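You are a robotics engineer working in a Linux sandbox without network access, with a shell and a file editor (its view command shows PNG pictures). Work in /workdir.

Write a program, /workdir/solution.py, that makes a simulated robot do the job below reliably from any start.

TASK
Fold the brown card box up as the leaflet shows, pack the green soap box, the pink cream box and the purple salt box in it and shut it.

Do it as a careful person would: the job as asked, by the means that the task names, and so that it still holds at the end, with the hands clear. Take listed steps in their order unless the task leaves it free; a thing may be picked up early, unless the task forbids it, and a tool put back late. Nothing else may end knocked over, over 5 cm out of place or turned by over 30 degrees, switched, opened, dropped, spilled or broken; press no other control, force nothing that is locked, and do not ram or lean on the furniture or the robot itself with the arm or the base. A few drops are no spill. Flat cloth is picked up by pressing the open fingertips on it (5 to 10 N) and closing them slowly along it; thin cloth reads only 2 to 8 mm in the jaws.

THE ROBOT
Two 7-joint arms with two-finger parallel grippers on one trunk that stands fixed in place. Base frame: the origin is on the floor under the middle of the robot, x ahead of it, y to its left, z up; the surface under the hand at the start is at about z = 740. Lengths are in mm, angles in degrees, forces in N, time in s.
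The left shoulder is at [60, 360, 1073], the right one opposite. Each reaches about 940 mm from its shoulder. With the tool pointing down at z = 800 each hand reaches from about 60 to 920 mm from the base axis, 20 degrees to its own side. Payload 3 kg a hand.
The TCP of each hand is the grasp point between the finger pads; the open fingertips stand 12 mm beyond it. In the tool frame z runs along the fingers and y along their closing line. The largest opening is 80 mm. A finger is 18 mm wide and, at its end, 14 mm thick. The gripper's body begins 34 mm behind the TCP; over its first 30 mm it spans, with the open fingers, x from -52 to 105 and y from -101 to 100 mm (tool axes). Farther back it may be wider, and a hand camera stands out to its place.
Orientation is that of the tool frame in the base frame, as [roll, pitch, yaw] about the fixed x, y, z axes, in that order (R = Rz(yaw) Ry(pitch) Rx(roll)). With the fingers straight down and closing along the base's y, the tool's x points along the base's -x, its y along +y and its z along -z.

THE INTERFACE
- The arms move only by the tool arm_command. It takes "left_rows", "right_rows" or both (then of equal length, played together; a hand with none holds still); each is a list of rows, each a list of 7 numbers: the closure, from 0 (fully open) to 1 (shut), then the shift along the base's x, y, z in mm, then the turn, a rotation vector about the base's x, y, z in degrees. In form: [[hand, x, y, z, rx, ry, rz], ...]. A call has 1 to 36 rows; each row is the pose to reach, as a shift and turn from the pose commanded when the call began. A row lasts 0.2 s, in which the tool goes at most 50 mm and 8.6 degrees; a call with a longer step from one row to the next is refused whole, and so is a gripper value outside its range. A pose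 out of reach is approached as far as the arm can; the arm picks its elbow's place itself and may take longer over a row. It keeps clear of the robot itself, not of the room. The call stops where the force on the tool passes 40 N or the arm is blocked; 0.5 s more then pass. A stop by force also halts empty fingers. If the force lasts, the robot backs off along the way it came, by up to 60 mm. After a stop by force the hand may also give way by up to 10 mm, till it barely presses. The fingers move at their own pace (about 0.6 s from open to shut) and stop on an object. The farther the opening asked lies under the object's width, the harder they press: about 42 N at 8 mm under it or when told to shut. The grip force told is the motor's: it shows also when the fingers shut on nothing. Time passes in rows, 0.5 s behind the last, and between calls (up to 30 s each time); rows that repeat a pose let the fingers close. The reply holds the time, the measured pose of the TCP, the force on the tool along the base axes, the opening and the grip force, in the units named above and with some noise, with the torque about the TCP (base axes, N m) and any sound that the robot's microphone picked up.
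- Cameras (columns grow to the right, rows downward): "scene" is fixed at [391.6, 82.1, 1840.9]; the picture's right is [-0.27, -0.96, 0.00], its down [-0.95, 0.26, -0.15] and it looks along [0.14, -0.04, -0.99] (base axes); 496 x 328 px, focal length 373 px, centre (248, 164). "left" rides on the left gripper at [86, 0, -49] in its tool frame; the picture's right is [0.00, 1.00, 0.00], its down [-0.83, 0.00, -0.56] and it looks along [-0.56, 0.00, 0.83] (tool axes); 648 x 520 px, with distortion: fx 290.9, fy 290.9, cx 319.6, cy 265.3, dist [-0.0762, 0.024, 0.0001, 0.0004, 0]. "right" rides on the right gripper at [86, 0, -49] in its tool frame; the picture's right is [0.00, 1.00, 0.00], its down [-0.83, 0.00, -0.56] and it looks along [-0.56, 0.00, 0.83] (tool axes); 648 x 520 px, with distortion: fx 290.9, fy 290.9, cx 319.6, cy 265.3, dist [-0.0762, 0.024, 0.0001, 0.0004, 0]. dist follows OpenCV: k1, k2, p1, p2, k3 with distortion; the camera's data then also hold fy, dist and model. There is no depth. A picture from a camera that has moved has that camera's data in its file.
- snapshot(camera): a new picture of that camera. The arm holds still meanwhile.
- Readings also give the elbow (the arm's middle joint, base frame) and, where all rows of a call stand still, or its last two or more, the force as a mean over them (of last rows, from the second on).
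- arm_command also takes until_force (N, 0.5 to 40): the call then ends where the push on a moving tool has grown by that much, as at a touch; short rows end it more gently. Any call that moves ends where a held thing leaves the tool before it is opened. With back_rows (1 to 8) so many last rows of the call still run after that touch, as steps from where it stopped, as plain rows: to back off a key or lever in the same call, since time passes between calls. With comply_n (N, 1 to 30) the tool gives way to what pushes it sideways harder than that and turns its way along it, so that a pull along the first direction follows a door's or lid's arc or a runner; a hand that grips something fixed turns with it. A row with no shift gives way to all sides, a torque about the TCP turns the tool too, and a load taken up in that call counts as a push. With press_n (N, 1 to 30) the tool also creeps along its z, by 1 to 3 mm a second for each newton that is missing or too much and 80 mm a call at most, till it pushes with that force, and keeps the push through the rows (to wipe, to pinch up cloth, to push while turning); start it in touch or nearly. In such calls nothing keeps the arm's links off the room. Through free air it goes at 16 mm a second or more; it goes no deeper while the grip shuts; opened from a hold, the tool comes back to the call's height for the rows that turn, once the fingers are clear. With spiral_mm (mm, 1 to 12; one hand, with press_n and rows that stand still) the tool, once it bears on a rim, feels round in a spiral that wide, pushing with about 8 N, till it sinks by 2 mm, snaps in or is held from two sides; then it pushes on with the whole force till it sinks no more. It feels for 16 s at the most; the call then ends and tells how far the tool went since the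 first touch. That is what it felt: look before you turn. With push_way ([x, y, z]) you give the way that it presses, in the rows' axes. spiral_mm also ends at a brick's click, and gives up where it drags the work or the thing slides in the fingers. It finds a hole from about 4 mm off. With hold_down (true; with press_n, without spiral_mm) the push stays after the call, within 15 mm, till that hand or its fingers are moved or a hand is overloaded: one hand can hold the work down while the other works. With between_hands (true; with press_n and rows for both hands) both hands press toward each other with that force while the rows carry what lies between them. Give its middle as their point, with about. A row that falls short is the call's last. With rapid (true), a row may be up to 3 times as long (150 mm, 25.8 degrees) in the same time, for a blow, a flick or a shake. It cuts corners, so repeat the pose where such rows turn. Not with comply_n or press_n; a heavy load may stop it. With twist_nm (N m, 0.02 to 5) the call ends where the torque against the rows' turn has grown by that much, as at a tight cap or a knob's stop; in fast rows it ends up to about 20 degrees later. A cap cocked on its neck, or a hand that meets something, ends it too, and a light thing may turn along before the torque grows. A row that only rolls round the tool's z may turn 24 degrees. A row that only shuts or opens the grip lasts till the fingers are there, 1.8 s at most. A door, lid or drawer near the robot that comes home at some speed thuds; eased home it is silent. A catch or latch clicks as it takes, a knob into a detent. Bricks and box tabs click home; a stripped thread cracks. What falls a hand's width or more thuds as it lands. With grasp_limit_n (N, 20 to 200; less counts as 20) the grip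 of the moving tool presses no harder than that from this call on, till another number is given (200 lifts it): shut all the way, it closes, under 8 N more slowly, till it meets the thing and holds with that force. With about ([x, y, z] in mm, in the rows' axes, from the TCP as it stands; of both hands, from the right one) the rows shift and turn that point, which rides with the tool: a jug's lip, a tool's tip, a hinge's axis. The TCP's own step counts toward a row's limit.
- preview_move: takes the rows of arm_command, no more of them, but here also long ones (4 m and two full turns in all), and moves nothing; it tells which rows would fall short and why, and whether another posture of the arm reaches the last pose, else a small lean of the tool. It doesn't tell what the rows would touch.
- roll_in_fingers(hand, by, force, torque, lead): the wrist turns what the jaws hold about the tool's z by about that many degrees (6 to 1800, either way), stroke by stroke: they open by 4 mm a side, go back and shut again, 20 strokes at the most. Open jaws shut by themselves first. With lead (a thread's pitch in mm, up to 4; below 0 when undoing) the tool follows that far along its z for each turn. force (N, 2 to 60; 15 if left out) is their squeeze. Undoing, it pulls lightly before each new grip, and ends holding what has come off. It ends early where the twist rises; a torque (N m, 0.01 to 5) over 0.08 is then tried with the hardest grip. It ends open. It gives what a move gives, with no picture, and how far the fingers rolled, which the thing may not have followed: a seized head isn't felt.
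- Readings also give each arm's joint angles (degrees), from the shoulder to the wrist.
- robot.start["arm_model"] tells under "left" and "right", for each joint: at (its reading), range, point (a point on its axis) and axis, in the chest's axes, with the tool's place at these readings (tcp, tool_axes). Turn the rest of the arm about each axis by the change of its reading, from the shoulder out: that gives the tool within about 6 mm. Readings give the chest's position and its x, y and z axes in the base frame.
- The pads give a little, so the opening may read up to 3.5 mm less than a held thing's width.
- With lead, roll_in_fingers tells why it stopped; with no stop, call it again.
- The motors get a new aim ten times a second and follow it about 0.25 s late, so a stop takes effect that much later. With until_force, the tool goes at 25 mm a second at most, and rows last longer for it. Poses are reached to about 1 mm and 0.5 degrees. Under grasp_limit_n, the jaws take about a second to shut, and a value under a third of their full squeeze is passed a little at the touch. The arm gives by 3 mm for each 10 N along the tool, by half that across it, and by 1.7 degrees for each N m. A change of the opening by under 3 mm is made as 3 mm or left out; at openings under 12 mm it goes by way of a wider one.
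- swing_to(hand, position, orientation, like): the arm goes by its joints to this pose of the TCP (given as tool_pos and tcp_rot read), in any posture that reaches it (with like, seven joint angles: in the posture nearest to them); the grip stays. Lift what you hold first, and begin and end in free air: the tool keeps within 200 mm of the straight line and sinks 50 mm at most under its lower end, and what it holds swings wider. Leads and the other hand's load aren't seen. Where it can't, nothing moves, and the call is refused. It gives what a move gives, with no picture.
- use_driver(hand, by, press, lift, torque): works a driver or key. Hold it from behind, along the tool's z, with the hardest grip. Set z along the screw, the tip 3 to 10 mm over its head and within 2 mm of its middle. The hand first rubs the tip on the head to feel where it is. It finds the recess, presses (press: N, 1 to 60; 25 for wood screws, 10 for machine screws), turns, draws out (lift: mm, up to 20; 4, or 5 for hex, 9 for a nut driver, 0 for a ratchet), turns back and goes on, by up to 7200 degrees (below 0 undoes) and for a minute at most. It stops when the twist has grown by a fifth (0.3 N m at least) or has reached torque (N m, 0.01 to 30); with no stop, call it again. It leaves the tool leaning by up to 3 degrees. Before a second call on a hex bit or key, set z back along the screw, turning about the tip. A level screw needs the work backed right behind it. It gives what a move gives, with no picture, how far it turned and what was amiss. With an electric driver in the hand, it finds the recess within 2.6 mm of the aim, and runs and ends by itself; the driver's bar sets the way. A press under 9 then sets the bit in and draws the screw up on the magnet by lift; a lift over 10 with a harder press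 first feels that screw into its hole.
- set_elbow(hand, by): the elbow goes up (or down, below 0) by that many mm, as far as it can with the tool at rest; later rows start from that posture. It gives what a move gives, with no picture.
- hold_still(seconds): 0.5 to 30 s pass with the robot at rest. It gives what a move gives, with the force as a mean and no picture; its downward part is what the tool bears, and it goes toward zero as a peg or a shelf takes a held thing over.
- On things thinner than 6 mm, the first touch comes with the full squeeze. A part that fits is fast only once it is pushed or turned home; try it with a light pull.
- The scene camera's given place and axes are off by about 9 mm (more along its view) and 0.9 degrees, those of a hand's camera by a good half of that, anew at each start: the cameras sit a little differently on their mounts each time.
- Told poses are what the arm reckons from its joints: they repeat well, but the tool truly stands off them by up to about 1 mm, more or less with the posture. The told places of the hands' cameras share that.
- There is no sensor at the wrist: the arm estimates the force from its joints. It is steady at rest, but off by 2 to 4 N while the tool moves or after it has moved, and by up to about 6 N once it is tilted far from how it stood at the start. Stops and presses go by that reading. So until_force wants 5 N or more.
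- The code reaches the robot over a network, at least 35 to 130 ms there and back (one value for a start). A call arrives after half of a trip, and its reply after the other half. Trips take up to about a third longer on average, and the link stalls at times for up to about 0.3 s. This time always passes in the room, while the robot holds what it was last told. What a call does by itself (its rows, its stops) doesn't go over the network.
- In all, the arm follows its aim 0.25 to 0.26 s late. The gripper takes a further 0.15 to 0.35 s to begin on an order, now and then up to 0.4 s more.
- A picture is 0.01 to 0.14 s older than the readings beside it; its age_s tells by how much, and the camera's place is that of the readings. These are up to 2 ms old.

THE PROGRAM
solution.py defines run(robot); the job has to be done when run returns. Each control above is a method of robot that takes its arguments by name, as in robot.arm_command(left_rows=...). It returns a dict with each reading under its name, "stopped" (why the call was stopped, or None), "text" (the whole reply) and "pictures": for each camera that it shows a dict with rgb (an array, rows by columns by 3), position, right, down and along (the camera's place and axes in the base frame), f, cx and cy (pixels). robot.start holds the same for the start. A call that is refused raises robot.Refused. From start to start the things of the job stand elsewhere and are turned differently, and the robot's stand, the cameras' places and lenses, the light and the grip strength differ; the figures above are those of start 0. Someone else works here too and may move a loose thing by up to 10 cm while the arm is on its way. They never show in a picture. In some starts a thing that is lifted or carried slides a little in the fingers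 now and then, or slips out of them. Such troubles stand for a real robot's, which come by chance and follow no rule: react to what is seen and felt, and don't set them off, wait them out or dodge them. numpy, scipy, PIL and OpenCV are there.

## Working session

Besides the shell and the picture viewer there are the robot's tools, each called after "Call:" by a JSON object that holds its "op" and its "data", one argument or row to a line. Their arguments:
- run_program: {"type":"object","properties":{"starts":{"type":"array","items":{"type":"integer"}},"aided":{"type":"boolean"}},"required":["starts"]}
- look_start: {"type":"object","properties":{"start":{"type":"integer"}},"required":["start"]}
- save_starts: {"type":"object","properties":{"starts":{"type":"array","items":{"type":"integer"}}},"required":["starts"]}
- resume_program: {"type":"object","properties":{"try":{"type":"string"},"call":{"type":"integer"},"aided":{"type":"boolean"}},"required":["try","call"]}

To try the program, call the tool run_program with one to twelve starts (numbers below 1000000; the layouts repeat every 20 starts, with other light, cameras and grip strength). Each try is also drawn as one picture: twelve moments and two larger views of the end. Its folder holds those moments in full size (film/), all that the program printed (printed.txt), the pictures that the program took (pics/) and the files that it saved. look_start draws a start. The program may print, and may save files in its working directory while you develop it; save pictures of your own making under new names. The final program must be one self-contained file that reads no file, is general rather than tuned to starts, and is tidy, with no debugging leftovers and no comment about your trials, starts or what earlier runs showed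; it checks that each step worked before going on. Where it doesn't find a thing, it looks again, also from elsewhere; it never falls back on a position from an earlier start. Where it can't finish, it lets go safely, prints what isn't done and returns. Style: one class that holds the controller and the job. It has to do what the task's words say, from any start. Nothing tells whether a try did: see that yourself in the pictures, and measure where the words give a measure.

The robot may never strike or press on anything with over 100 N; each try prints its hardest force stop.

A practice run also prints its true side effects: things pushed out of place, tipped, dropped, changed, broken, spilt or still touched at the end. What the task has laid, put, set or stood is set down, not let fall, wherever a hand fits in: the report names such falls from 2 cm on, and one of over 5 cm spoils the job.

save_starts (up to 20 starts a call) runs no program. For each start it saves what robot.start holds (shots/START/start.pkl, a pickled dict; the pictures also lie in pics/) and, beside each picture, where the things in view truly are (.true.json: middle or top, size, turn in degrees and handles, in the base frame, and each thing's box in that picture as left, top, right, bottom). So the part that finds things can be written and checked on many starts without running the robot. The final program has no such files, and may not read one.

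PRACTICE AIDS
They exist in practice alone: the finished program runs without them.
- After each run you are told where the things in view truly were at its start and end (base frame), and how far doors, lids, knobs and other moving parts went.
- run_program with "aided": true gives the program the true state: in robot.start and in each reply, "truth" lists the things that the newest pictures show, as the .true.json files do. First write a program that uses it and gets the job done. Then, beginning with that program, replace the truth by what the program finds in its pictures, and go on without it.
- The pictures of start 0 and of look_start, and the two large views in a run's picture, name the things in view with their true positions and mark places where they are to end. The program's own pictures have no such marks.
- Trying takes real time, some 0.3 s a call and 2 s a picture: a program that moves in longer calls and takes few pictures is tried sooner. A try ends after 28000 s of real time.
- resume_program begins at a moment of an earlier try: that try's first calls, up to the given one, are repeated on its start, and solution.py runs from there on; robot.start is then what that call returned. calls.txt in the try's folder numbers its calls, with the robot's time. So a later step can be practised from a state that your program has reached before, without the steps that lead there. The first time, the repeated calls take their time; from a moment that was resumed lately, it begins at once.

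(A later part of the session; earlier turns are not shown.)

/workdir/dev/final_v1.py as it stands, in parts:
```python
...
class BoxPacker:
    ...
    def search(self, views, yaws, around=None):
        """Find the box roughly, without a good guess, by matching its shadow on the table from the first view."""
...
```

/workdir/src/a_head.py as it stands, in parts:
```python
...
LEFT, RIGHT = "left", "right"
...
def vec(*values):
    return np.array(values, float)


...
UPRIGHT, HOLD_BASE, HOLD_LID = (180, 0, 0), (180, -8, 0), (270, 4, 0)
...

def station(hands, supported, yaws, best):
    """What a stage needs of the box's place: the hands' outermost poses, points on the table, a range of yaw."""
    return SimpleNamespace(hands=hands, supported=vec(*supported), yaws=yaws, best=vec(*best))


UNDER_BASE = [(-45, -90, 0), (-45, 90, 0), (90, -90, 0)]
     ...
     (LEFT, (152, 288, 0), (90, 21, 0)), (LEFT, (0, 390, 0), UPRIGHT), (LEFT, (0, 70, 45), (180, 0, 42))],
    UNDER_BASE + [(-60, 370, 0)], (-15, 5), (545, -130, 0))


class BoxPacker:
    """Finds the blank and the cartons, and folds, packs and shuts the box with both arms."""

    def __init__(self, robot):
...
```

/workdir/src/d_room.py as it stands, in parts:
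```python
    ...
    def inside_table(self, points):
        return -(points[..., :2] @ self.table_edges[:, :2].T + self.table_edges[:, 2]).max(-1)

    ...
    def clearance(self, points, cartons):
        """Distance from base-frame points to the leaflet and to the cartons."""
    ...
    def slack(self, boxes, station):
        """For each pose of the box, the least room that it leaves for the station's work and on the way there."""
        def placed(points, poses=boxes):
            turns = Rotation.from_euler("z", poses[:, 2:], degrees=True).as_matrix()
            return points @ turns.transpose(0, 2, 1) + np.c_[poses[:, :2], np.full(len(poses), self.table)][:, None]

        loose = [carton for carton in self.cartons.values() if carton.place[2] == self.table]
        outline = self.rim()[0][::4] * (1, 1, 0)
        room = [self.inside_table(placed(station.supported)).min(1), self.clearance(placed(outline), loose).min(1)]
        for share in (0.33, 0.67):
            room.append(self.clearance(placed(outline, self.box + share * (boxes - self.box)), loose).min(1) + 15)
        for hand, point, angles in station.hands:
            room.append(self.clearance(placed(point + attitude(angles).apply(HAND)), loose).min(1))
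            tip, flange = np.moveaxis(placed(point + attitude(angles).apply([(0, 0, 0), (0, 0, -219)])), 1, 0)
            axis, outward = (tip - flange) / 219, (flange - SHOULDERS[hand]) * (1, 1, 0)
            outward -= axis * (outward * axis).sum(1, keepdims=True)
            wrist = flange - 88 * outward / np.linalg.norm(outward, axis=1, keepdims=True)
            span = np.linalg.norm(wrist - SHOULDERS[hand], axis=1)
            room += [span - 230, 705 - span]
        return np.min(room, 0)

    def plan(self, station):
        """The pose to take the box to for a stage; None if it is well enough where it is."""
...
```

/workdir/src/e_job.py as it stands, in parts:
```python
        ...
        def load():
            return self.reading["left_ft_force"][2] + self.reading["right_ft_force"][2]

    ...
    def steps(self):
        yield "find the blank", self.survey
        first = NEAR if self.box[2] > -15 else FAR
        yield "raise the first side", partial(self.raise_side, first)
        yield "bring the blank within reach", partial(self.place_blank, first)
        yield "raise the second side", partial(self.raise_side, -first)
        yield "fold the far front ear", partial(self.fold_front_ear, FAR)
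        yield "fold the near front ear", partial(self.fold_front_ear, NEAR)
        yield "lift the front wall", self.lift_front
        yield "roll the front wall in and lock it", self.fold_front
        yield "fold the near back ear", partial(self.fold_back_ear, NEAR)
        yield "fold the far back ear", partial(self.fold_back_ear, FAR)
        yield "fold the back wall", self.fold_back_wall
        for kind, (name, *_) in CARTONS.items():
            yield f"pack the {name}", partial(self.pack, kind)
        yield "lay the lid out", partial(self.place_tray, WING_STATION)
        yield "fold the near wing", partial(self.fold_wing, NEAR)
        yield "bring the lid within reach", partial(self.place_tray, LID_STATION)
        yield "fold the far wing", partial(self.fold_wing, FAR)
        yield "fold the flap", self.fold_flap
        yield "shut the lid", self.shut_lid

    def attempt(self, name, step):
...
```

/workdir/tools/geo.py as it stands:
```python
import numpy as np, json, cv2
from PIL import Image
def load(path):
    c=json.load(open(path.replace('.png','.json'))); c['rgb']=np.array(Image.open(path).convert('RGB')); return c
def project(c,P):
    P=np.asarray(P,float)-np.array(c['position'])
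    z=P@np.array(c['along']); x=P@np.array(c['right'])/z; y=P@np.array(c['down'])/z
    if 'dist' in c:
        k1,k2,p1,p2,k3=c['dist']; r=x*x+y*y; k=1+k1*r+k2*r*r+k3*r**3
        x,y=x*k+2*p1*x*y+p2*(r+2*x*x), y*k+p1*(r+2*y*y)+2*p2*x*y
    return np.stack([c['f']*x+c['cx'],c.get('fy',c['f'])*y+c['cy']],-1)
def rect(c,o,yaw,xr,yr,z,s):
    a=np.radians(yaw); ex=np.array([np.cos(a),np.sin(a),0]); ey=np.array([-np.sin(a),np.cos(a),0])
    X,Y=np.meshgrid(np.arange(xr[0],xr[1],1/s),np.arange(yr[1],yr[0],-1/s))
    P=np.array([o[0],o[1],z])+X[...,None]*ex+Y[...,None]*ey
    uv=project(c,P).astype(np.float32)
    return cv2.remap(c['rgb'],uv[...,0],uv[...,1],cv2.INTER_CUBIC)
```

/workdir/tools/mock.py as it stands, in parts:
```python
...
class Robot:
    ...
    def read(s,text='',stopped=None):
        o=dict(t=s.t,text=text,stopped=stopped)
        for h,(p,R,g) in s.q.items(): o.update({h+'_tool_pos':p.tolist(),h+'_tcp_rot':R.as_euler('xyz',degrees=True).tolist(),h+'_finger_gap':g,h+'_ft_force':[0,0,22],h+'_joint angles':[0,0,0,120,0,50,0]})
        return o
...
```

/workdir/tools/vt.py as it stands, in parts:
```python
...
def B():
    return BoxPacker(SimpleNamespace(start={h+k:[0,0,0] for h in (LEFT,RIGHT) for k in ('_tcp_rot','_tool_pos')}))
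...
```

```bash
cd /workdir && cp dev/final_v1.py solution.py && python - <<'E'
import glob,json
for r in sorted(glob.glob('runs/069_start*')):
    L=open(r+'/log.txt').read().split('\n'); i=[k for k,l in enumerate(L) if l.startswith('--- shut')][0]
    n0=int(L[i].split('call ')[1][:-1])
    J={}
    for n,l,rt in map(json.loads,open(r+'/joints.txt')): J[n]=l
    print(r)
    if r[-3:] in('336','216','312'):
        for l in L[i:]:
            if l[:1].isdigit() and ' L ' in l and 'snap' not in l:
                n=int(l.split()[0]); print('   ',l[:150],[round(x) for x in J[n]])
            elif 'LOCATE' in l: print(l)
    else:
        print('   ',[ [round(x) for x in J[int(l.split()[0])]] for l in L[i:] if 'shut_lid' in l and ' L ' in l and 'snap' not in l][-3:])
E
```

```text
runs/069_start208
    [[39, 39, 2, 107, 16, 27, 30], [37, 26, 2, 114, 15, 34, 29]]
runs/069_start216
    306 [465] swing_lid:1109 L -12.4,524.4,217.0 F1,1,-1 g80.1  [-4, -28, 1, 164, 1, 45, -54]
   LOCATE moved 1.8 466.3,-138.4,6.0 err 0.5,1.6,-0.0 back -0/0 0.2s
    312 [483] swing_lid:1117 L 0.2,239.5,169.7 F1,2,1 g80.1 brown@467,-145,741,6,0 flap=82 lid=63  [6, 0, 28, 144, 0, 36, 11]
   LOCATE moved 8.9 468.0,-147.0,5.5 err 0.7,-1.6,-0.4 back 83/76 lid 64/63 0.2s
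    314 [487] swing_lid:1120 L 0.9,81.0,72.1 F-1,-1,0 g80.1 green@430,-119,754,96,0 pink@479,-182,754,-174,0 back=84 flap=80  [-17, 59, 68, 126, 71, -15, -46]
    315 [488] swing_lid:1121 L 1.1,64.7,72.1 F-1,3,2 g79.8 brown@468,-148,741,6,0 green@431,-123,754,96,0 pink@480,-186,754,-174,0 purple@493,-115,754,6,0 [-10, 52, 62, 123, 74, -11, -43]
    316 [489] lower:1140 L 0.2,62.3,68.6 F1,1,0 g80.1 R 0.2,-129.3,86.4 F2,-1,1 g79.8 brown@467,-151,741,6,0 green@429,-126,754,97,0 pink@479,-189,754,-17 [2, 42, 49, 123, 72, -3, -32]
    317 [491] lower:1140 L 0.9,61.0,66.6 F1,3,0 g80.1 R 0.7,-122.0,75.7 F2,-4,2 g79.8 lid=71 flap=101  [12, 36, 39, 124, 66, 1, -20]
    318 [492] lower:1140 L -0.4,57.1,60.1 F1,2,1 g80.1 R 0.1,-126.9,45.7 F-0,-3,1 g79.8 brown@467,-149,741,7,0 green@429,-124,754,97,0 pink@479,-187,754,- [40, 31, 10, 124, 44, 11, 12]
    321 [497] shut_lid:1170 L 0.3,54.9,50.1 F-0,1,2 g80.1 lid=94 flap=86  [54, 32, -5, 120, 29, 20, 29]
    323 [506] shut_lid:1172 L 0.1,90.6,137.9 F1,0,-2 g80.1  [55, 17, -9, 128, 23, 27, 32]
    324 [507] is_shut:1152 L 0.7,91.3,169.1 F0,1,-0 g80.1 R -0.2,-211.2,169.0 F3,1,-0 g80.1  [56, 14, -10, 128, 20, 31, 35]
    325 [510] hover:643 L 0.5,199.5,169.9 F1,1,-1 g80.1 R 0.5,-199.2,169.2 F1,-1,-1 g80.1  [44, 5, -6, 137, 1, 38, -47]
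   LOCATE moved 3.0 468.1,-149.4,6.4 err 0.7,-0.5,-0.3 back 87/88 lid 91/94 0.4s
    328 [513] run:1249 L -9.0,533.6,218.0 F1,1,0 g80.1 R -104.4,-320.3,217.3 F1,-0,-0 g80.1  [19, -31, -24, 163, -17, 47, -41]
runs/069_start312
    293 [475] swing_lid:1109 L -143.6,518.3,217.2 F-1,-1,-1 g79.7  [-3, -28, 0, 164, 0, 45, -54]
   LOCATE moved 1.3 548.7,-137.6,0.7 err -0.6,2.1,-0.2 back 0/0 0.2s
    299 [495] swing_lid:1117 L 0.7,239.6,169.0 F-1,-0,-1 g79.7 brown@548,-148,741,1,0 pink@557,-183,754,1,0 purple@575,-112,754,-179,0 flap=87  [10, 13, 18, 126, -6, 41, 3]
   LOCATE moved 9.7 547.9,-147.2,1.0 err -0.4,1.0,-0.2 back 83/72 lid 57/63 0.2s
    301 [498] swing_lid:1120 L 1.0,81.4,72.7 F-1,2,1 g79.7 green@512,-114,754,92,0 back=84 flap=86  [-8, 48, 49, 118, 45, 7, -19]
    302 [499] swing_lid:1121 L 1.4,64.9,72.8 F-1,4,4 g79.9 back=89 lid=58 flap=93  [-2, 46, 45, 116, 43, 8, -15]
    303 [501] lower:1140 L 0.9,61.9,68.7 F-2,-1,1 g79.7 R 0.4,-130.1,86.1 F0,1,-0 g79.7 lid=65 flap=85  [4, 44, 39, 115, 41, 10, -9]
    304 [502] lower:1140 L 1.1,60.9,67.0 F-1,2,2 g79.9 R 0.8,-122.3,75.1 F0,-1,-1 g79.6 lid=69 flap=102  [11, 41, 32, 114, 38, 12, -2]
    305 [504] lower:1140 L 1.0,56.9,59.8 F0,0,1 g79.9 R 0.8,-127.4,45.8 F-1,-1,-2 g79.6 back=87 lid=83 flap=100  [29, 38, 14, 111, 26, 19, 16]
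    308 [509] shut_lid:1170 L 0.7,54.3,50.6 F-1,1,2 g79.7 lid=94 flap=86  [40, 39, 2, 106, 16, 27, 29]
    310 [518] shut_lid:1172 L 0.9,91.5,137.7 F-1,-1,-0 g79.7  [38, 26, 1, 113, 15, 34, 28]
    311 [519] is_shut:1152 L 0.9,91.3,169.0 F-1,-0,0 g79.7 R 0.2,-211.8,168.7 F-2,3,-2 g79.7  [38, 23, 1, 113, 14, 38, 29]
    312 [522] hover:643 L 0.5,199.4,169.2 F-3,2,-1 g79.7 R 0.6,-199.7,169.7 F-2,3,-1 g79.7  [24, 16, 9, 122, -4, 43, -54]
   LOCATE moved 1.6 549.3,-147.7,1.0 err 0.4,1.7,-0.2 back 87/88 lid 105/94 0.4s
    315 [526] run:1249 L -140.4,530.3,217.0 F0,-0,-1 g79.7 R -154.5,-327.9,216.6 F1,0,-2 g79.7  [5, -29, -9, 164, -6, 45, -49]
runs/069_start313
    [[44, 39, -2, 106, 22, 28, 24], [43, 26, -5, 113, 20, 35, 24]]
runs/069_start315
    [[45, 36, -1, 112, 20, 23, 33], [44, 22, -3, 120, 18, 30, 33]]
runs/069_start318
    [[55, 33, -7, 119, 29, 21, 29], [56, 18, -11, 127, 23, 28, 32]]
runs/069_start334
    [[54, 33, -5, 119, 28, 20, 30], [55, 18, -10, 127, 23, 27, 32]]
runs/069_start336
    321 [513] swing_lid:1109 L -13.4,522.3,217.1 F1,0,0 g80.1  [-2, -28, -2, 163, 0, 45, -54]
   LOCATE moved 1.5 465.8,-138.3,5.9 err -1.0,0.8,-0.2 back 0/0 0.2s
    327 [533] swing_lid:1117 L -0.0,239.5,169.4 F0,1,-0 g80.1 flap=84 lid=61  [9, 0, 26, 144, 0, 36, 10]
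   LOCATE moved 7.6 467.4,-145.6,6.2 err 0.4,-0.4,0.0 back 85/76 lid 57/61 0.2s
    329 [536] swing_lid:1120 L 0.6,80.8,72.6 F-3,1,2 g80.1 back=84 flap=80 lid=63  [-2, 40, 50, 122, 104, 3, -64]
    330 [537] swing_lid:1121 L 0.8,64.7,72.3 F-2,5,5 g80.1 back=89 lid=57 flap=88 beN=90  [0, 42, 50, 120, 99, 0, -60]
    331 [539] lower:1140 L 0.2,62.0,69.3 F-2,2,2 g80.1 R 0.6,-130.6,86.3 F-0,-2,3 g79.8 pink@481,-182,754,-173,0 lid=64 flap=85  [4, 41, 48, 122, 82, -2, -40]
    332 [540] lower:1140 L 0.3,60.6,66.8 F-2,3,2 g80.1 R 0.4,-122.7,75.9 F-0,-5,3 g79.8 lid=68 flap=102  [14, 36, 38, 124, 71, 2, -23]
    333 [542] lower:1140 L 0.7,56.8,59.9 F1,3,3 g80.1 R 0.6,-128.0,46.3 F-0,-3,2 g79.4 brown@469,-147,741,7,0 green@432,-120,754,96,0 pink@482,-184,754,-1 [40, 31, 10, 124, 46, 11, 10]
    336 [547] shut_lid:1170 L 0.4,54.1,50.2 F-1,1,1 g80.1 lid=94 flap=86  [55, 32, -6, 120, 30, 19, 29]
    338 [556] shut_lid:1172 L 0.3,90.9,137.3 F-0,0,0 g80.1  [57, 17, -11, 129, 24, 26, 32]
    339 [557] is_shut:1152 L 0.6,91.2,169.6 F-0,0,0 g80.1 R 0.6,-212.2,169.7 F1,-1,0 g80.1  [57, 13, -12, 129, 20, 30, 35]
    340 [561] hover:643 L 0.3,199.8,169.3 F1,1,-1 g80.1 R 0.9,-201.0,169.6 F1,-0,-1 g80.1  [46, 4, -8, 138, 1, 38, -46]
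   LOCATE moved 3.0 469.4,-147.8,6.3 err 0.8,0.1,-0.5 back 88/88 lid 107/94 0.4s
    343 [564] run:1249 L -11.6,532.2,218.1 F0,1,-1 g80.1 R -104.6,-320.9,217.8 F1,1,0 g80.1  [20, -31, -26, 163, -18, 47, -41]
```

```bash
cd /workdir && cat > solution.py <<'E'
def run(robot):
    print("\n".join(l[:330] for l in robot.start["text"].split("\n") if l.strip() and not l.startswith(("chest", "left_wrist", "right_wrist", "left_elbow", "right_elbow"))))
E
for s in 068_start312 067_start209 068_start313 067_start216 068_start315 067_start208; do echo "== $s"; python - <<E
L=[l.split() for l in open('/workdir/runs/$s/calls.txt') if l[0].isdigit()]
rng={'312':(228,275),'209':(255,300),'313':(8,50),'216':(8,50),'315':(72,105),'208':(232,275)}['$s'[-3:]]
o=[];p=0
for l in L:
    n,t=int(l[0]),float(l[1])
    if rng[0]<=n<=rng[1]: o.append(f"{n}{ {'arm_command':'','snapshot':'S','hold_still':'H'}.get(l[3],l[3]) }:{t-p:.1f}")
    p=t
print(' '.join(o))
E
done; grep -n -A22 "^--- bring the lid" runs/069_start312/log.txt | cut -c1-170
```

```text
== 068_start312
228:1.4 229S:0.1 230:1.5 231:1.0 232:1.2 233:0.9 234:1.2 235:1.2 236:2.8 237:3.6 238S:0.1 239:1.9 240:2.0 241:0.9 242:2.3 243:1.6 244:1.2 245:1.2 246:3.4 247S:0.1 248S:0.2 249:3.7 250:0.8 251:1.4 252:1.0 253:0.8 254:1.0 255S:0.1 256:2.5 257:0.8 258:1.8 259:0.8 260:1.2 261:0.8 262:2.6 263:1.0 264:0.9 265:1.4 266:2.6 267:2.4 268H:2.1 269:0.8 270H:2.1 271:0.8 272H:2.6 273:2.4 274:1.4 275S:0.2
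== 067_start209
255:2.4 256H:2.0 257:0.8 258H:2.1 259:0.7 260H:2.6 261:2.5 262:1.4 263S:0.1 264:1.4 265:1.0 266:1.1 267:0.8 268:1.2 269:1.1 270:2.7 271:3.6 272S:0.1 273:1.7 274:2.0 275:0.9 276:2.2 277:1.5 278:1.2 279:1.1 280:3.4 281S:0.1 282S:0.1 283:3.8 284:0.9 285:1.4 286:1.0 287:0.7 288:1.0 289S:0.1 290:2.1 291:0.8 292:1.7 293:0.7 294:1.2 295:0.7 296:2.6 297:1.0 298:0.7 299:1.5 300:2.6
== 068_start313
8S:0.1 9S:0.1 10:4.1 11S:0.1 12S:0.0 13:1.8 14:1.3 15:1.0 16:0.7 17:0.8 18S:0.1 19:2.1 20:0.7 21:2.1 22:0.7 23:1.4 24:0.8 25:1.6 26:1.2 27:1.1 28:1.2 29:1.2 30:1.2 31:1.6 32S:0.0 33S:0.1 34:2.0 35:1.2 36:0.9 37:0.8 38:0.8 39S:0.0 40:2.4 41:0.9 42:1.8 43:0.8 44:1.1 45:0.8 46:2.6 47:0.9 48:0.8 49:0.8 50:1.4
== 067_start216
8S:0.1 9S:0.0 10:5.1 11S:0.1 12S:0.0 13:1.8 14:1.2 15:1.0 16:0.7 17S:0.0 18:2.1 19:0.8 20:1.7 21:0.7 22:1.2 23:2.5 24:1.0 25:0.7 26:1.3 27:3.2 28:2.6 29:1.2 30:0.9 31:1.2 32:1.1 33:1.2 34:1.4 35S:0.0 36S:0.1 37:1.7 38S:0.0 39S:0.1 40:2.1 41:1.1 42:0.9 43:0.8 44S:0.0 45:2.5 46:2.1 47:2.5 48H:2.1 49:0.7 50H:2.1
== 068_start315
72H:2.2 73:0.9 74H:2.2 75:0.8 76H:2.6 77:2.4 78:1.7 79S:0.1 80:3.3 81:2.0 82:2.0 83H:2.1 84:1.3 85:1.4 86:1.0 87:1.2 88:1.2 89:1.3 90:1.9 91S:0.1 92S:0.1 93:2.2 94:1.3 95:1.0 96:0.8 97:0.8 98S:0.1 99:3.3 100:2.0 101:2.0 102H:2.1 103:2.7 104:1.3 105S:0.1
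== 067_start208
232:1.2 233:1.0 234:1.9 235:1.2 236:1.2 237:1.8 238S:0.1 239S:0.1 240:3.6 241:0.9 242:1.4 243:0.9 244:0.8 245:1.2 246S:0.1 247:2.2 248:0.8 249:1.9 250:0.8 251:1.2 252:1.0 253:2.8 254:1.0 255:0.8 256:1.6 257:2.6 258:2.4 259H:2.1 260:0.8 261H:2.1 262:0.8 263H:2.6 264:2.4 265:1.4 266S:0.0 267:1.5 268:1.2 269:1.2 270:2.7 271:3.7 272S:0.1 273:1.9 274:2.0 275:0.9
279:--- bring the lid within reach (call 225)
280-   PLAN [ 548. -140.    0.] slack 38
281-226 [373] lift_off:631 R -0.3,161.3,3.7 F2,0,21 g75.2 
282-227 [374] lift_off:632 R -4.7,158.6,15.2 F0,2,-1 g75.4 
283-228 [375] lift_off:633 R -4.5,158.5,128.8 F-1,2,-2 g75.4 
284-229 [378] pinch:698 L -260.3,323.6,217.2 F-1,0,-1 g79.9 
285-230 [382] hover:643 R -0.1,-87.4,139.2 F-1,2,-1 g39.4 
286-231 [382] locate:482 snap right
287-   LOCATE moved 3.1 520.9,-20.3,-21.4 err 0.1,1.2,-0.1 back 0/0 0.2s
288-232 [384] pinch:702 R -0.2,-88.2,27.2 F-1,-0,-0 g39.4 
289-233 [386] pinch:703 R 0.1,-88.2,27.1 F-1,-0,-1 g9.2 purple@560,3,754,159,0 
290-   PLAN [ 548. -140.    0.] slack 38
291-234 [386] slide_to:722 R 0.2,-88.2,27.1 F-1,-1,2 g9.2 
292-235 [388] slide_to:725 R -0.2,-88.6,27.1 F-0,2,2 g9.2 brown@548,-140,741,0,0 green@512,-106,754,90,0 pink@556,-175,754,0,0 purple@576,-105,754,-180,0 
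293-236 [390] lift_off:631 R 0.2,-88.2,26.0 F-1,2,0 g32.2 
294-237 [391] lift_off:632 R 0.6,-87.9,51.5 F-1,2,-1 g32.2 
295-238 [392] lift_off:633 R 0.8,-87.4,129.6 F0,3,-2 g32.2 
296-239 [395] hover:643 L -0.2,339.6,229.7 F-2,2,1 g79.9 R -0.3,-20.0,169.1 F1,1,-1 g75.8 
297-240 [395] locate:482 snap right
298-241 [395] locate:482 snap left
299-   LOCATE moved 1.3 547.5,-139.2,-0.3 err -0.1,1.0,-0.1 back 0/1 0.3s
300-242 [399] hold_lid:1070 R 0.1,160.6,21.1 F-0,1,-0 g75.8 
301-243 [400] bear_down:665 R 1.1,162.7,8.7 F-0,0,-1 g75.8 
```

Call:
{"op": "resume_program", "data": {
  "try": "068_start336",
  "call": 313
}}

```text
start 336: the program ran to its end; ended at 506 s after 0 calls; force stops 0; side effects: none; picture: runs/070_start336/film.png
truly, at the start (base frame, mm): brown card box middle [443.0, 124.0, 741.0], turned 14.0 degrees; green soap box middle [340.0, -260.0, 751.0], turned 4.0 degrees; brown card box inside top [443.0, 125.0, 743.0], turned 14.0 degrees; pink cream box middle [629.0, -128.0, 751.0], turned -118.0 degrees; purple salt box middle [580.0, -277.0, 751.0], turned 16.0 degrees; leaflet middle [799.0, 112.0, 873.0], turned -88.0 degrees; brown card box right side middle [556.0, 151.0, 741.0], turned to -0.0 degrees (shut 90.0, open 0.0); brown card box right back ear middle [528.0, 265.0, 741.0], turned to 0.0 degrees (shut 90.0, open 0.0); brown card box right front ear middle [583.0, 37.0, 741.0], turned to -0.0 degrees (shut 90.0, open 0.0); brown card box back wall middle [415.0, 241.0, 741.0], turned to -0.0 degrees (shut 90.0, open 0.0); brown card box front wall middle [472.0, 6.0, 741.0], turned to -0.0 degrees (shut 90.0, open 0.0); brown card box inner wall middle [487.0, -56.0, 741.0], turned to -0.0 degrees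 (shut 90.0, open 0.0); brown card box wall top middle [480.0, -25.0, 741.0], turned to -0.0 degrees (shut 90.0, open 0.0); brown card box right lid wing middle [488.0, 381.0, 741.0], turned to 0.0 degrees (shut 90.0, open 0.0); brown card box left side middle [331.0, 96.0, 741.0], turned to -0.0 degrees (shut 90.0, open 0.0); brown card box left front ear middle [359.0, -18.0, 741.0], turned to -0.0 degrees (shut 90.0, open 0.0)
truly, at the end (base frame, mm): brown card box middle [466.0, -144.0, 741.0], turned 6.0 degrees; brown card box inside top [466.0, -142.0, 743.0], turned 6.0 degrees; pink cream box middle [479.0, -180.0, 754.0], turned -174.0 degrees; brown card box back wall middle [455.0, -52.0, 771.0], turned to 87.3 degrees (shut 90.0, open 0.0); brown card box lid middle [465.0, -136.0, 811.0], turned to 85.0 degrees (shut 90.0, open 0.0); brown card box left back ear middle [399.0, -63.0, 771.0], turned to 89.4 degrees (shut 90.0, open 0.0); brown card box right back ear middle [513.0, -50.0, 771.0], turned to 89.4 degrees (shut 90.0, open 0.0); brown card box left lid wing middle [388.0, -151.0, 789.0], turned to 99.0 degrees (shut 90.0, open 0.0); brown card box right lid wing middle [544.0, -133.0, 789.0], turned to 98.7 degrees (shut 90.0, open 0.0); brown card box left side middle [380.0, -154.0, 771.0], turned to 89.5 degrees (shut 90.0, open 0.0); brown card box right side middle [552.0, -134.0, 771.0], turned to 89.6 degrees (shut 90.0, open 0.0); brown card box wall top middle [476.0, -232.0, 800.0], turned to 87.2 degrees (shut 90.0, open 0.0); brown card box front wall middle [476.0, -235.0, 771.0], turned to 89.5 degrees (shut 90.0, open 0.0); brown card box lid flap middle [475.0, -223.0, 798.0], turned to 92.4 degrees (shut 90.0, open 0.0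); brown card box inner wall middle [475.0, -228.0, 771.0], turned to 92.0 degrees (shut 90.0, open 0.0); brown card box right front ear middle [533.0, -225.0, 771.0], turned to 89.6 degrees (shut 90.0, open 0.0)
truly, parts that move: brown card box right side turns from 90 (shut) to 0 (open) degrees: -0 at the start, -0 to 158 on the way, 89.6 at the end; brown card box right back ear turns from 90 (shut) to 0 (open) degrees: 0 at the start, -67.2 to 159.1 on the way, 89.4 at the end; brown card box right front ear turns from 90 (shut) to 0 (open) degrees: -0 at the start, -68.4 to 150.5 on the way, 89.6 at the end; brown card box back wall turns from 90 (shut) to 0 (open) degrees: -0 at the start, -0.3 to 88.9 on the way, 87.3 at the end; brown card box front wall turns from 90 (shut) to 0 (open) degrees: -0 at the start, -0 to 90.5 on the way, 89.5 at the end; brown card box inner wall turns from 90 (shut) to 0 (open) degrees: -0 at the start, -1.1 to 108.9 on the way, 92 at the end; brown card box wall top turns from 90 (shut) to 0 (open) degrees: -0 at the start, -0 to 93.8 on the way, 87.2 at the end; brown card box right lid wing turns from 90 (shut) to 0 (open) degrees: 0 at the start, 0 to 166.5 on the way, 98.7 at the end
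t: 505.6
left_tool_pos: [458.4, -81.6, 810.8]
left_tcp_rot: [-160.4, 0.3, -174.0]
left_ft_force: [-1.8, 1.2, 1.0]
left_finger_gap: 80.1
left_grip_force: 0.0
left_joint angles: [23.6, 50.5, 29.2, 86.5, 163.5, -32.9, -120.9]
left hand out of reach, approached as far as the arm can: row 3 (row 3: joint 5, 6 at its end (1 is at the shoulder); short by 3.0 mm and 3.0 degrees)
right_tool_pos: [489.1, -357.9, 835.6]
right_tcp_rot: [155.1, -0.1, -174.3]
right_ft_force: [0.1, -1.1, 0.7]
right_finger_gap: 79.8
right_grip_force: 0.1
right_joint angles: [-1.2, 11.2, -3.5, 144.5, 43.9, 37.8, -48.7]
left joints allow a turn about the tool's z of: [90.0, -240.0]
```

```bash
cd /workdir && grep -l "40 N" runs/06[0-9]_start*/printed.txt | tr '\n' ' '; echo; grep -h -B2 -A1 "passed its limit" runs/06[3-6]_start*/log.txt | cut -c1-230 | head -30; python - <<'E'
import glob,re,numpy as np,collections
W=collections.defaultdict(list)
for r in sorted(glob.glob('/workdir/runs/06[69]_start*')):
    step=''
    for l in open(r+'/log.txt'):
        if l.startswith('---'): step=' '.join(l.split()[1:-2])
        if l[:1].isdigit():
            for h,p,F in re.findall(r' ([LR]) (\S+) F(\S+)',l):
                f=np.linalg.norm(np.array(F.split(','),float))
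                if f>27: W[step,l.split()[2],h].append(round(f))
for k,v in W.items():
    if max(v)>=30: print(k,sorted(v)[-6:],len(v))
E
```

```text
runs/066_start115/printed.txt runs/067_start208/printed.txt runs/067_start209/printed.txt runs/067_start216/printed.txt runs/068_start312/printed.txt runs/068_start313/printed.txt runs/068_start315/printed.txt 
355 [576] lower:1135 L 0.3,63.1,70.1 F-3,3,1 g79.6 R -0.0,-129.8,87.3 F-2,1,2 g79.6 lid=57 
356 [577] lower:1135 L 1.7,63.3,70.5 F-5,10,5 g78.8 R 1.1,-127.9,82.1 F-4,-14,21 g80.0 brown@451,-224,741,6,0 green@417,-203,754,98,0 pink@464,-264,754,7,0 purple@483,-194,754,8,0 back=54 lid=59 flap=55 
357 [578] lower:1135 L 1.5,64.8,70.5 F-2,-1,-1 g79.6 R 2.4,-130.1,82.2 F-2,-1,10 g79.4 brown@451,-226,741,7,0 green@416,-205,754,98,0 pink@464,-266,754,7,0 purple@482,-196,754,8,0 beF=92 flap=46 stopped in row 3 (right hand): the 
   TROUBLE a move was cut short (stopped in row 3 (right hand): the force on the tool passed its limit at 45 N (the readings are from after the stop); the commanded pose is now the measured one)
358 [578] run:1336 snap left lid=58
--
347 [565] push_lid:1129 R -0.6,-36.6,163.5 F0,3,3 g79.6 brown@443,-145,741,6,0 green@410,-127,754,96,0 pink@456,-187,754,7,0 purple@476,-119,754,6,0 beF=92 beN=91 back=65 
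348 [567] push_lid:1129 R 3.0,-65.2,149.1 F-2,11,33 g80.0 brown@450,-174,741,6,0 green@416,-156,754,96,0 pink@462,-217,754,7,0 purple@482,-149,754,6,0 flap=84 wF=103 wN=104 sF=91 sN=91 beF=96 beN=95 
349 [568] push_lid:1129 R 3.6,-67.3,148.8 F-2,0,8 g79.6 brown@450,-176,741,6,0 green@416,-158,754,96,0 pink@462,-219,754,7,0 purple@482,-151,754,6,0 flap=75 beF=100 beN=98 stopped in row 2 (right hand): the force on the tool passe
   TROUBLE a move was cut short (stopped in row 2 (right hand): the force on the tool passed its limit at 46 N (the readings are from after the stop); the commanded pose is now the measured one)
350 [568] run:1347 snap left
--
28 [33] fold_up:781 L 0.6,83.8,4.7 F-2,2,21 g80.0 R -154.6,-72.7,5.5 F-2,2,1 g0.0 
29 [36] fold_up:785 L 0.7,83.8,4.7 F-1,2,21 g80.0 R -79.3,-72.9,43.2 F-7,-0,-1 g0.0 sN=117 
30 [39] fold_up:786 R -57.6,-71.7,30.4 F-2,2,6 g0.0 brown@591,68,741,3,0 feN=-19 sN=144 beN=-19 stopped in row 10 (left hand): the force on the tool passed its limit at 40 N (the readings are from after the stop); the commanded po
   TROUBLE a move was cut short (stopped in row 10 (left hand): the force on the tool passed its limit at 40 N (the readings are from after the stop); the commanded pose is now the measured one)
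31 [40] lift_off:628 R -59.0,-72.3,52.4 F-3,3,-0 g0.0 brown@601,69,741,6,0 feN=-7 sN=115 beN=-7 
('roll the front wall in and lock it', 'lock_tabs:907', 'R') [30, 31, 31, 32, 35, 37] 11
('fold the far back ear', 'fold_back_ear:945', 'R') [28, 30] 2
('fold the far back ear', 'inspect:648', 'R') [30, 31] 2
('roll the front wall in and lock it', 'lock_tabs:906', 'R') [27, 29, 30, 32, 33, 35] 6
('shut the lid', 'shut_lid:1165', 'L') [33] 1
('shut the lid', 'shut_lid:1166', 'L') [31] 1
('roll the front wall in and lock it', 'lock_tabs:912', 'R') [28, 28, 31] 3
```

Call:
{"op": "resume_program", "data": {
  "try": "068_start312",
  "call": 231
}}

```text
start 312: the program ran to its end; ended at 382 s after 0 calls; force stops 1, the hardest at 40 N; side effects: post box lid is still touched; picture: runs/071_start312/film.png
truly, at the start (base frame, mm): brown card box middle [501.0, 162.0, 741.0], turned -10.0 degrees; green soap box middle [637.0, -131.0, 751.0], turned 108.0 degrees; brown card box inside top [501.0, 164.0, 743.0], turned -10.0 degrees; pink cream box middle [499.0, -241.0, 751.0], turned 34.0 degrees; purple salt box middle [432.0, -141.0, 751.0], turned -98.0 degrees; brown card box back wall middle [522.0, 281.0, 741.0], turned to -0.0 degrees (shut 90.0, open 0.0); brown card box right back ear middle [635.0, 258.0, 741.0], turned to 0.0 degrees (shut 90.0, open 0.0); brown card box right side middle [615.0, 142.0, 741.0], turned to -0.0 degrees (shut 90.0, open 0.0); brown card box lid middle [542.0, 395.0, 741.0], turned to 0.0 degrees (shut 90.0, open 0.0); brown card box right lid wing middle [646.0, 380.0, 741.0], turned to 0.0 degrees (shut 90.0, open 0.0); brown card box left back ear middle [408.0, 298.0, 741.0], turned to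 0.0 degrees (shut 90.0, open 0.0); brown card box left side middle [387.0, 182.0, 741.0], turned to -0.0 degrees (shut 90.0, open 0.0); brown card box left lid wing middle [440.0, 417.0, 741.0], turned to 0.0 degrees (shut 90.0, open 0.0); brown card box inner wall middle [468.0, -20.0, 741.0], turned to -0.0 degrees (shut 90.0, open 0.0); brown card box right front ear middle [594.0, 26.0, 741.0], turned to -0.0 degrees (shut 90.0, open 0.0); brown card box front wall middle [480.0, 43.0, 741.0], turned to -0.0 degrees (shut 90.0, open 0.0)
truly, at the end (base frame, mm): brown card box middle [521.0, -20.0, 741.0], turned -22.0 degrees; green soap box middle [500.0, 23.0, 754.0], turned 68.0 degrees; brown card box inside top [521.0, -18.0, 743.0], turned -22.0 degrees; pink cream box middle [514.0, -55.0, 754.0], turned -22.0 degrees; brown card box back wall middle [565.0, 93.0, 741.0], turned to 0.0 degrees (shut 90.0, open 0.0); brown card box lid middle [608.0, 200.0, 741.0], turned to -0.0 degrees (shut 90.0, open 0.0); brown card box left back ear middle [500.0, 85.0, 771.0], turned to 87.9 degrees (shut 90.0, open 0.0); brown card box right back ear middle [607.0, 42.0, 771.0], turned to 88.3 degrees (shut 90.0, open 0.0); brown card box left lid wing middle [537.0, 232.0, 764.0], turned to 99.9 degrees (shut 90.0, open 0.0); brown card box right lid wing middle [707.0, 165.0, 742.0], turned to 0.2 degrees (shut 90.0, open 0.0); brown card box lid flap middle [649.0, 303.0, 742.0], turned to 0.2 degrees (shut 90.0, open 0.0); brown card box right side middle [601.0, -52.0, 771.0], turned to 89.9 degrees (shut 90.0, open 0.0); brown card box inner wall middle [489.0, -98.0, 771.0], turned to 93.3 degrees (shut 90.0, open 0.0); brown card box front wall middle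 [487.0, -105.0, 771.0], turned to 89.5 degrees (shut 90.0, open 0.0); brown card box wall top middle [488.0, -102.0, 800.0], turned to 86.0 degrees (shut 90.0, open 0.0); brown card box right front ear middle [541.0, -123.0, 771.0], turned to 89.6 degrees (shut 90.0, open 0.0)
truly, parts that move: brown card box back wall turns from 90 (shut) to 0 (open) degrees: -0 at the start, -0.2 to 88.4 on the way, 0 at the end; brown card box right back ear turns from 90 (shut) to 0 (open) degrees: 0 at the start, -64.9 to 158.6 on the way, 88.3 at the end; brown card box right side turns from 90 (shut) to 0 (open) degrees: -0 at the start, -0 to 157.6 on the way, 89.9 at the end; brown card box lid turns from 90 (shut) to 0 (open) degrees: 0 at the start, -2.6 to 0.2 on the way, -0 at the end; brown card box right lid wing turns from 90 (shut) to 0 (open) degrees: 0 at the start, 0 to 0.2 on the way, 0.2 at the end; brown card box left back ear turns from 90 (shut) to 0 (open) degrees: 0 at the start, -66.8 to 157.7 on the way, 87.9 at the end; brown card box left side turns from 90 (shut) to 0 (open) degrees: -0 at the start, -0 to 157.5 on the way, 89.8 at the end; brown card box left lid wing turns from 90 (shut) to 0 (open) degrees: 0 at the start, 0 to 167.6 on the way, 99.9 at the end
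t: 381.8
left_tool_pos: [645.8, 302.5, 901.4]
left_tcp_rot: [-179.8, 5.0, 69.0]
left_ft_force: [-3.2, -0.9, -1.0]
left_finger_gap: 79.6
left_grip_force: 0.1
left_joint angles: [0.9, 20.5, 3.9, 117.4, 4.8, 43.8, -110.0]
right_tool_pos: [581.5, 134.2, 756.2]
right_tcp_rot: [-179.9, 4.4, -110.6]
right_ft_force: [-0.7, 0.8, 0.7]
right_finger_gap: 76.0
right_grip_force: 0.1
right_joint angles: [48.2, 53.9, -5.9, 85.5, 10.7, 37.2, -32.8]
right joints allow a turn about the tool's z of: [170.0, -210.0]
stops so far: 1, the hardest at 40 N
stopped in row 3 (right hand): the force on the tool passed its limit at 40 N (the readings are from after the stop); the commanded pose is now the measured one
```

```bash
cd /workdir && cp dev/final_v1.py solution.py && cat tools/vt.py | head -40 && python - <<'E'
import glob,re,json,numpy as np
o=[]
for r in sorted(glob.glob('/workdir/runs/06[4-9]_start*')):
    try: L=open(r+'/log.txt').read().split('\n')
    except: continue
    i=[k for k,l in enumerate(L) if l.startswith('--- shut')]
    if not i: continue
    for k in range(i[0],len(L)):
        m=re.search(r'back (\d+)/(\d+) lid (\d+)/(\d+)',L[k])
        if m and int(m[2])+int(m[4])>155: o.append((int(m[1])+int(m[3]),int(m[2])+int(m[4])))
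print(sorted(o))
for r in sorted(glob.glob('/workdir/runs/06[69]_start*')):
    L=open(r+'/log.txt').read().split('\n'); i=[k for k,l in enumerate(L) if l.startswith('--- shut')][0]
    n0=int(L[i].split('call ')[1][:-1]); J=np.array([l for n,l,rt in map(json.loads,open(r+'/joints.txt')) if n>n0])
    box=[l.split()[3] for l in L[i:] if 'LOCATE moved' in l][0]
    print(r[-7:],box,'J5max %.0f J6min %.0f'%(np.abs(J[:,4]).max(),J[:,5].min()),end=' | ')
E
```

```text
"offline vision harness"
import sys,glob,time,re,json,pickle; sys.path.insert(0,'/workdir/tools')
from geo import load
import numpy as np, cv2
from PIL import Image
exec(''.join(open(f).read() for f in sorted(glob.glob('/workdir/src/?_*.py'))))
np.set_printoptions(precision=1,suppress=True,linewidth=200)
def B():
    return BoxPacker(SimpleNamespace(start={h+k:[0,0,0] for h in (LEFT,RIGHT) for k in ('_tcp_rot','_tool_pos')}))
def view(b,f):
    n=f.split('/')[-1][:-4]; p=load(f); v=b.view_of(n.split('_')[1],p); v.rgb=p['rgb']; v.name=n; return v
def views(b,run,pat='*'):
    run=glob.glob(f'/workdir/runs/{run}')[0]
    return [view(b,f) for f in sorted(glob.glob(f'{run}/pics/{pat}.png')) if '/000_' not in f and 'scene' not in f]
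def overlay(b,v,span=3):
    im=v.rgb.copy(); m=b.silhouette(v); cs,_=cv2.findContours(m,cv2.RETR_LIST,cv2.CHAIN_APPROX_NONE); cv2.drawContours(im,cs,-1,(255,0,0),1)
    for p in b.edges(v,span)[2]: cv2.circle(im,tuple(np.round(p).astype(int)),1,(0,255,0),-1)
    return im[::-1,::-1] if v.camera!='scene' else im
def sheet(ims,cols=3,sc=1):
    h,w=ims[0].shape[:2]; ims=[cv2.resize(i,(w,h)) for i in ims]
    ims=list(ims)+[np.zeros_like(ims[0])]*(-len(ims)%cols)
    o=np.vstack([np.hstack(ims[i:i+cols]) for i in range(0,len(ims),cols)]); Image.fromarray(cv2.resize(o,None,fx=sc,fy=sc,interpolation=cv2.INTER_AREA)).save('/workdir/view/a.png')
def picmap(run):
    calls=[int(l.split()[0]) for l in open(run+'/log.txt') if ' snap ' in l]
    return dict(zip(calls,[f for f in sorted(glob.glob(run+'/pics/*.png')) if '/000_' not in f and not f.endswith('marked.png')]))
def recs(pat,name='cartons'):
    for f in sorted(glob.glob(f'/workdir/runs/{pat}/{name}.pkl')):
        with open(f,'rb') as h:
            while True:
                try: r=pickle.load(h)
                except EOFError: break
                r['run']=f.rsplit('/',1)[0]; yield r
def setup(r):
    b=B(); b.__dict__.update(r['st']); return b
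COL=np.array([(0,0,0),(90,110,160),(150,100,40),(0,255,0),(255,120,180),(160,0,255)],np.uint8)
[(167, 168), (167, 168), (176, 182), (176, 182), (176, 182), (177, 182), (178, 182), (178, 182), (178, 182), (178, 182), (178, 182), (178, 182), (185, 182), (187, 182), (190, 182), (192, 182), (193, 182), (193, 182), (193, 182), (194, 182), (194, 182), (194, 182), (195, 182)]
tart102 538.5,-116.6,1.2 J5max 21 J6min 2 | tart103 549.9,-139.6,0.9 J5max 14 J6min 4 | tart104 537.6,-157.7,-4.3 J5max 17 J6min 8 | tart105 549.6,-138.7,1.0 J5max 45 J6min 7 | tart106 550.2,-137.1,1.0 J5max 35 J6min 6 | tart111 442.6,-138.0,5.9 J5max 109 J6min 1 | tart112 548.2,-137.8,0.8 J5max 43 J6min 7 | tart113 549.6,-138.3,0.9 J5max 67 J6min 15 | tart115 525.7,-137.3,6.4 J5max 33 J6min -6 | tart117 500.6,-138.4,5.7 J5max 108 J6min -7 | tart118 490.1,-137.1,6.3 J5max 46 J6min -12 | tart119 442.3,-120.1,5.7 J5max 110 J6min -6 | tart208 550.2,-136.4,1.5 J5max 43 J6min 6 | tart216 466.3,-138.4,6.0 J5max 74 J6min -15 | tart312 548.7,-137.6,0.7 J5max 45 J6min 7 | tart313 550.8,-137.6,0.7 J5max 62 J6min 14 | tart315 526.6,-137.7,6.1 J5max 47 J6min -4 | tart318 477.2,-138.4,6.1 J5max 100 J6min 1 | tart334 477.9,-138.5,6.0 J5max 72 J6min -14 | tart336 465.8,-138.3,5.9 J5max 104 J6min -2 | 
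```

```bash
cd /workdir && cat tools/ed.py; python - <<'E'
import glob,re
def sub(f,a,b):
    s=open(f).read(); assert s.count(a)==1,(f,a,s.count(a)); open(f,'w').write(s.replace(a,b))
def where(a): 
    fs=[f for f in glob.glob('src/?_*.py') if a in open(f).read()]; assert len(fs)==1,(a,fs); return fs[0]
def ed(a,b): sub(where(a),a,b)
import shutil,os
if not os.path.exists('src_v1'): shutil.copytree('src','src_v1')
ed('''def station(hands, supported, yaws, best):
    """What a stage needs of the box's place: the hands' outermost poses, points on the table, a range of yaw."""
    return SimpleNamespace(hands=hands, supported=vec(*supported), yaws=yaws, best=vec(*best))''',
'''def station(hands, supported, yaws, best, nearest=0):
    """What a stage needs of the box's place: the hands' outermost poses, points on the table, yaw and least x."""
    return SimpleNamespace(hands=hands, supported=vec(*supported), yaws=yaws, best=vec(*best), nearest=nearest)''')
ed('''    UNDER_BASE + [(-60, 370, 0)], (-15, 5), (545, -130, 0))
''','''    UNDER_BASE + [(-60, 370, 0)], (-15, 5), (545, -130, 0))
# Nearer to the robot, the left wrist is stretched straight round the lid and may flip over.
SHUTTING_STATION = station(
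    [(RIGHT, (0, -86, 15), UPRIGHT), (RIGHT, (0, 324, 33), UPRIGHT), (LEFT, (0, 240, 170), (150, 0, 0)),
     (LEFT, (0, 70, 45), (180, 0, 42))], UNDER_BASE + [(-60, 320, 0)], (-10, 5), (555, -130, 0), nearest=512)
''')
ed('''        room = [self.inside_table(placed(station.supported)).min(1), self.clearance(placed(outline), loose).min(1)]
''','''        room = [self.inside_table(placed(station.supported)).min(1), self.clearance(placed(outline), loose).min(1),
                boxes[:, 0] - station.nearest]
''')
ed('''        yield "shut the lid", self.shut_lid
''','''        yield "bring the box to where it can be shut", partial(self.bring_to, SHUTTING_STATION, RIGHT, "front")
        yield "shut the lid", self.shut_lid
''')
E
cat > tools/shutplan.py <<'E'
from vt import *
seen=set()
for r in sorted(glob.glob('/workdir/runs/06[0-9]_start*'),reverse=True):
    lay=int(r.split('start')[1])%20
    try: M=pickle.load(open(r+'/marks.pkl','rb'))
    except Exception: continue
    if lay in seen or 'shut the lid' not in M: continue
    seen.add(lay); b=B(); b.__dict__.update(M['shut the lid']); p=b.plan(SHUTTING_STATION)
    print(lay,r[-12:],b.box,'->',p,'slack %.0f'%b.slack((b.box if p is None else p)[None],SHUTTING_STATION)[0],'leaflet',b.leaflet)
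print(sorted(set(range(20))-seen))
E
cd tools && python shutplan.py; cd ..; grep -l "back 8[0-9]/8[0-9] lid \(79\|8[0-2]\)/8[0-2]" runs/06[45]*/log.txt
```

```text
class F:
    def __init__(s,n): s.p='/workdir/src/'+n+'.py'; s.s=open(s.p).read()
    def sub(s,a,b):
        assert s.s.count(a)==1,(s.s.count(a),a); s.s=s.s.replace(a,b)
    def between(s,a,b,new):
        i=s.s.index(a); j=s.s.index(b,i); s.s=s.s[:i]+new+s.s[j:]
    def save(s): open(s.p,'w').write(s.s)
16 069_start336 [ 467.3 -137.8    5.9] -> [ 560. -140.    0.] slack 48 leaflet [706. 108.   2.]
14 069_start334 [ 478.5 -138.8    6. ] -> [ 560. -140.    0.] slack 48 leaflet [726. 180.   8.]
18 069_start318 [ 478.  -138.6    6.1] -> [ 560. -140.    0.] slack 48 leaflet [734. 136.  10.]
15 069_start315 [ 527.3 -138.7    6.2] -> [ 560. -140.    0.] slack 48 leaflet [782. 316.  -6.]
13 069_start313 [ 551.8 -137.1    0.7] -> None slack 40 leaflet [886. 196.   8.]
12 069_start312 [ 549.9 -137.     0.7] -> None slack 38 leaflet [838. 172.  20.]
8 069_start208 [ 550.2 -137.2    1.6] -> None slack 38 leaflet [818. 180. -16.]
19 066_start119 [ 443.  -120.4    5.8] -> [ 536. -140.    5.] slack 24 leaflet [706. 284. -20.]
17 066_start117 [ 502.2 -139.6    5.7] -> [ 560. -140.    0.] slack 48 leaflet [742. 192.  -6.]
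11 066_start111 [ 441.8 -137.2    5.8] -> [ 560. -140.    0.] slack 36 leaflet [670. 280.   8.]
6 066_start106 [ 551.8 -137.6    1. ] -> None slack 40 leaflet [846. 176.   0.]
5 066_start105 [ 551.5 -139.     1. ] -> None slack 40 leaflet [882.  24.   0.]
4 066_start104 [ 539.5 -156.5   -4.3] -> None slack 27 leaflet [754. 372.   0.]
3 066_start103 [ 550.2 -140.6    0.8] -> None slack 38 leaflet [850.  60.  10.]
2 066_start102 [ 538.6 -115.8    1.2] -> None slack 27 leaflet [826. 284. -14.]
[0, 1, 7, 9, 10]
```

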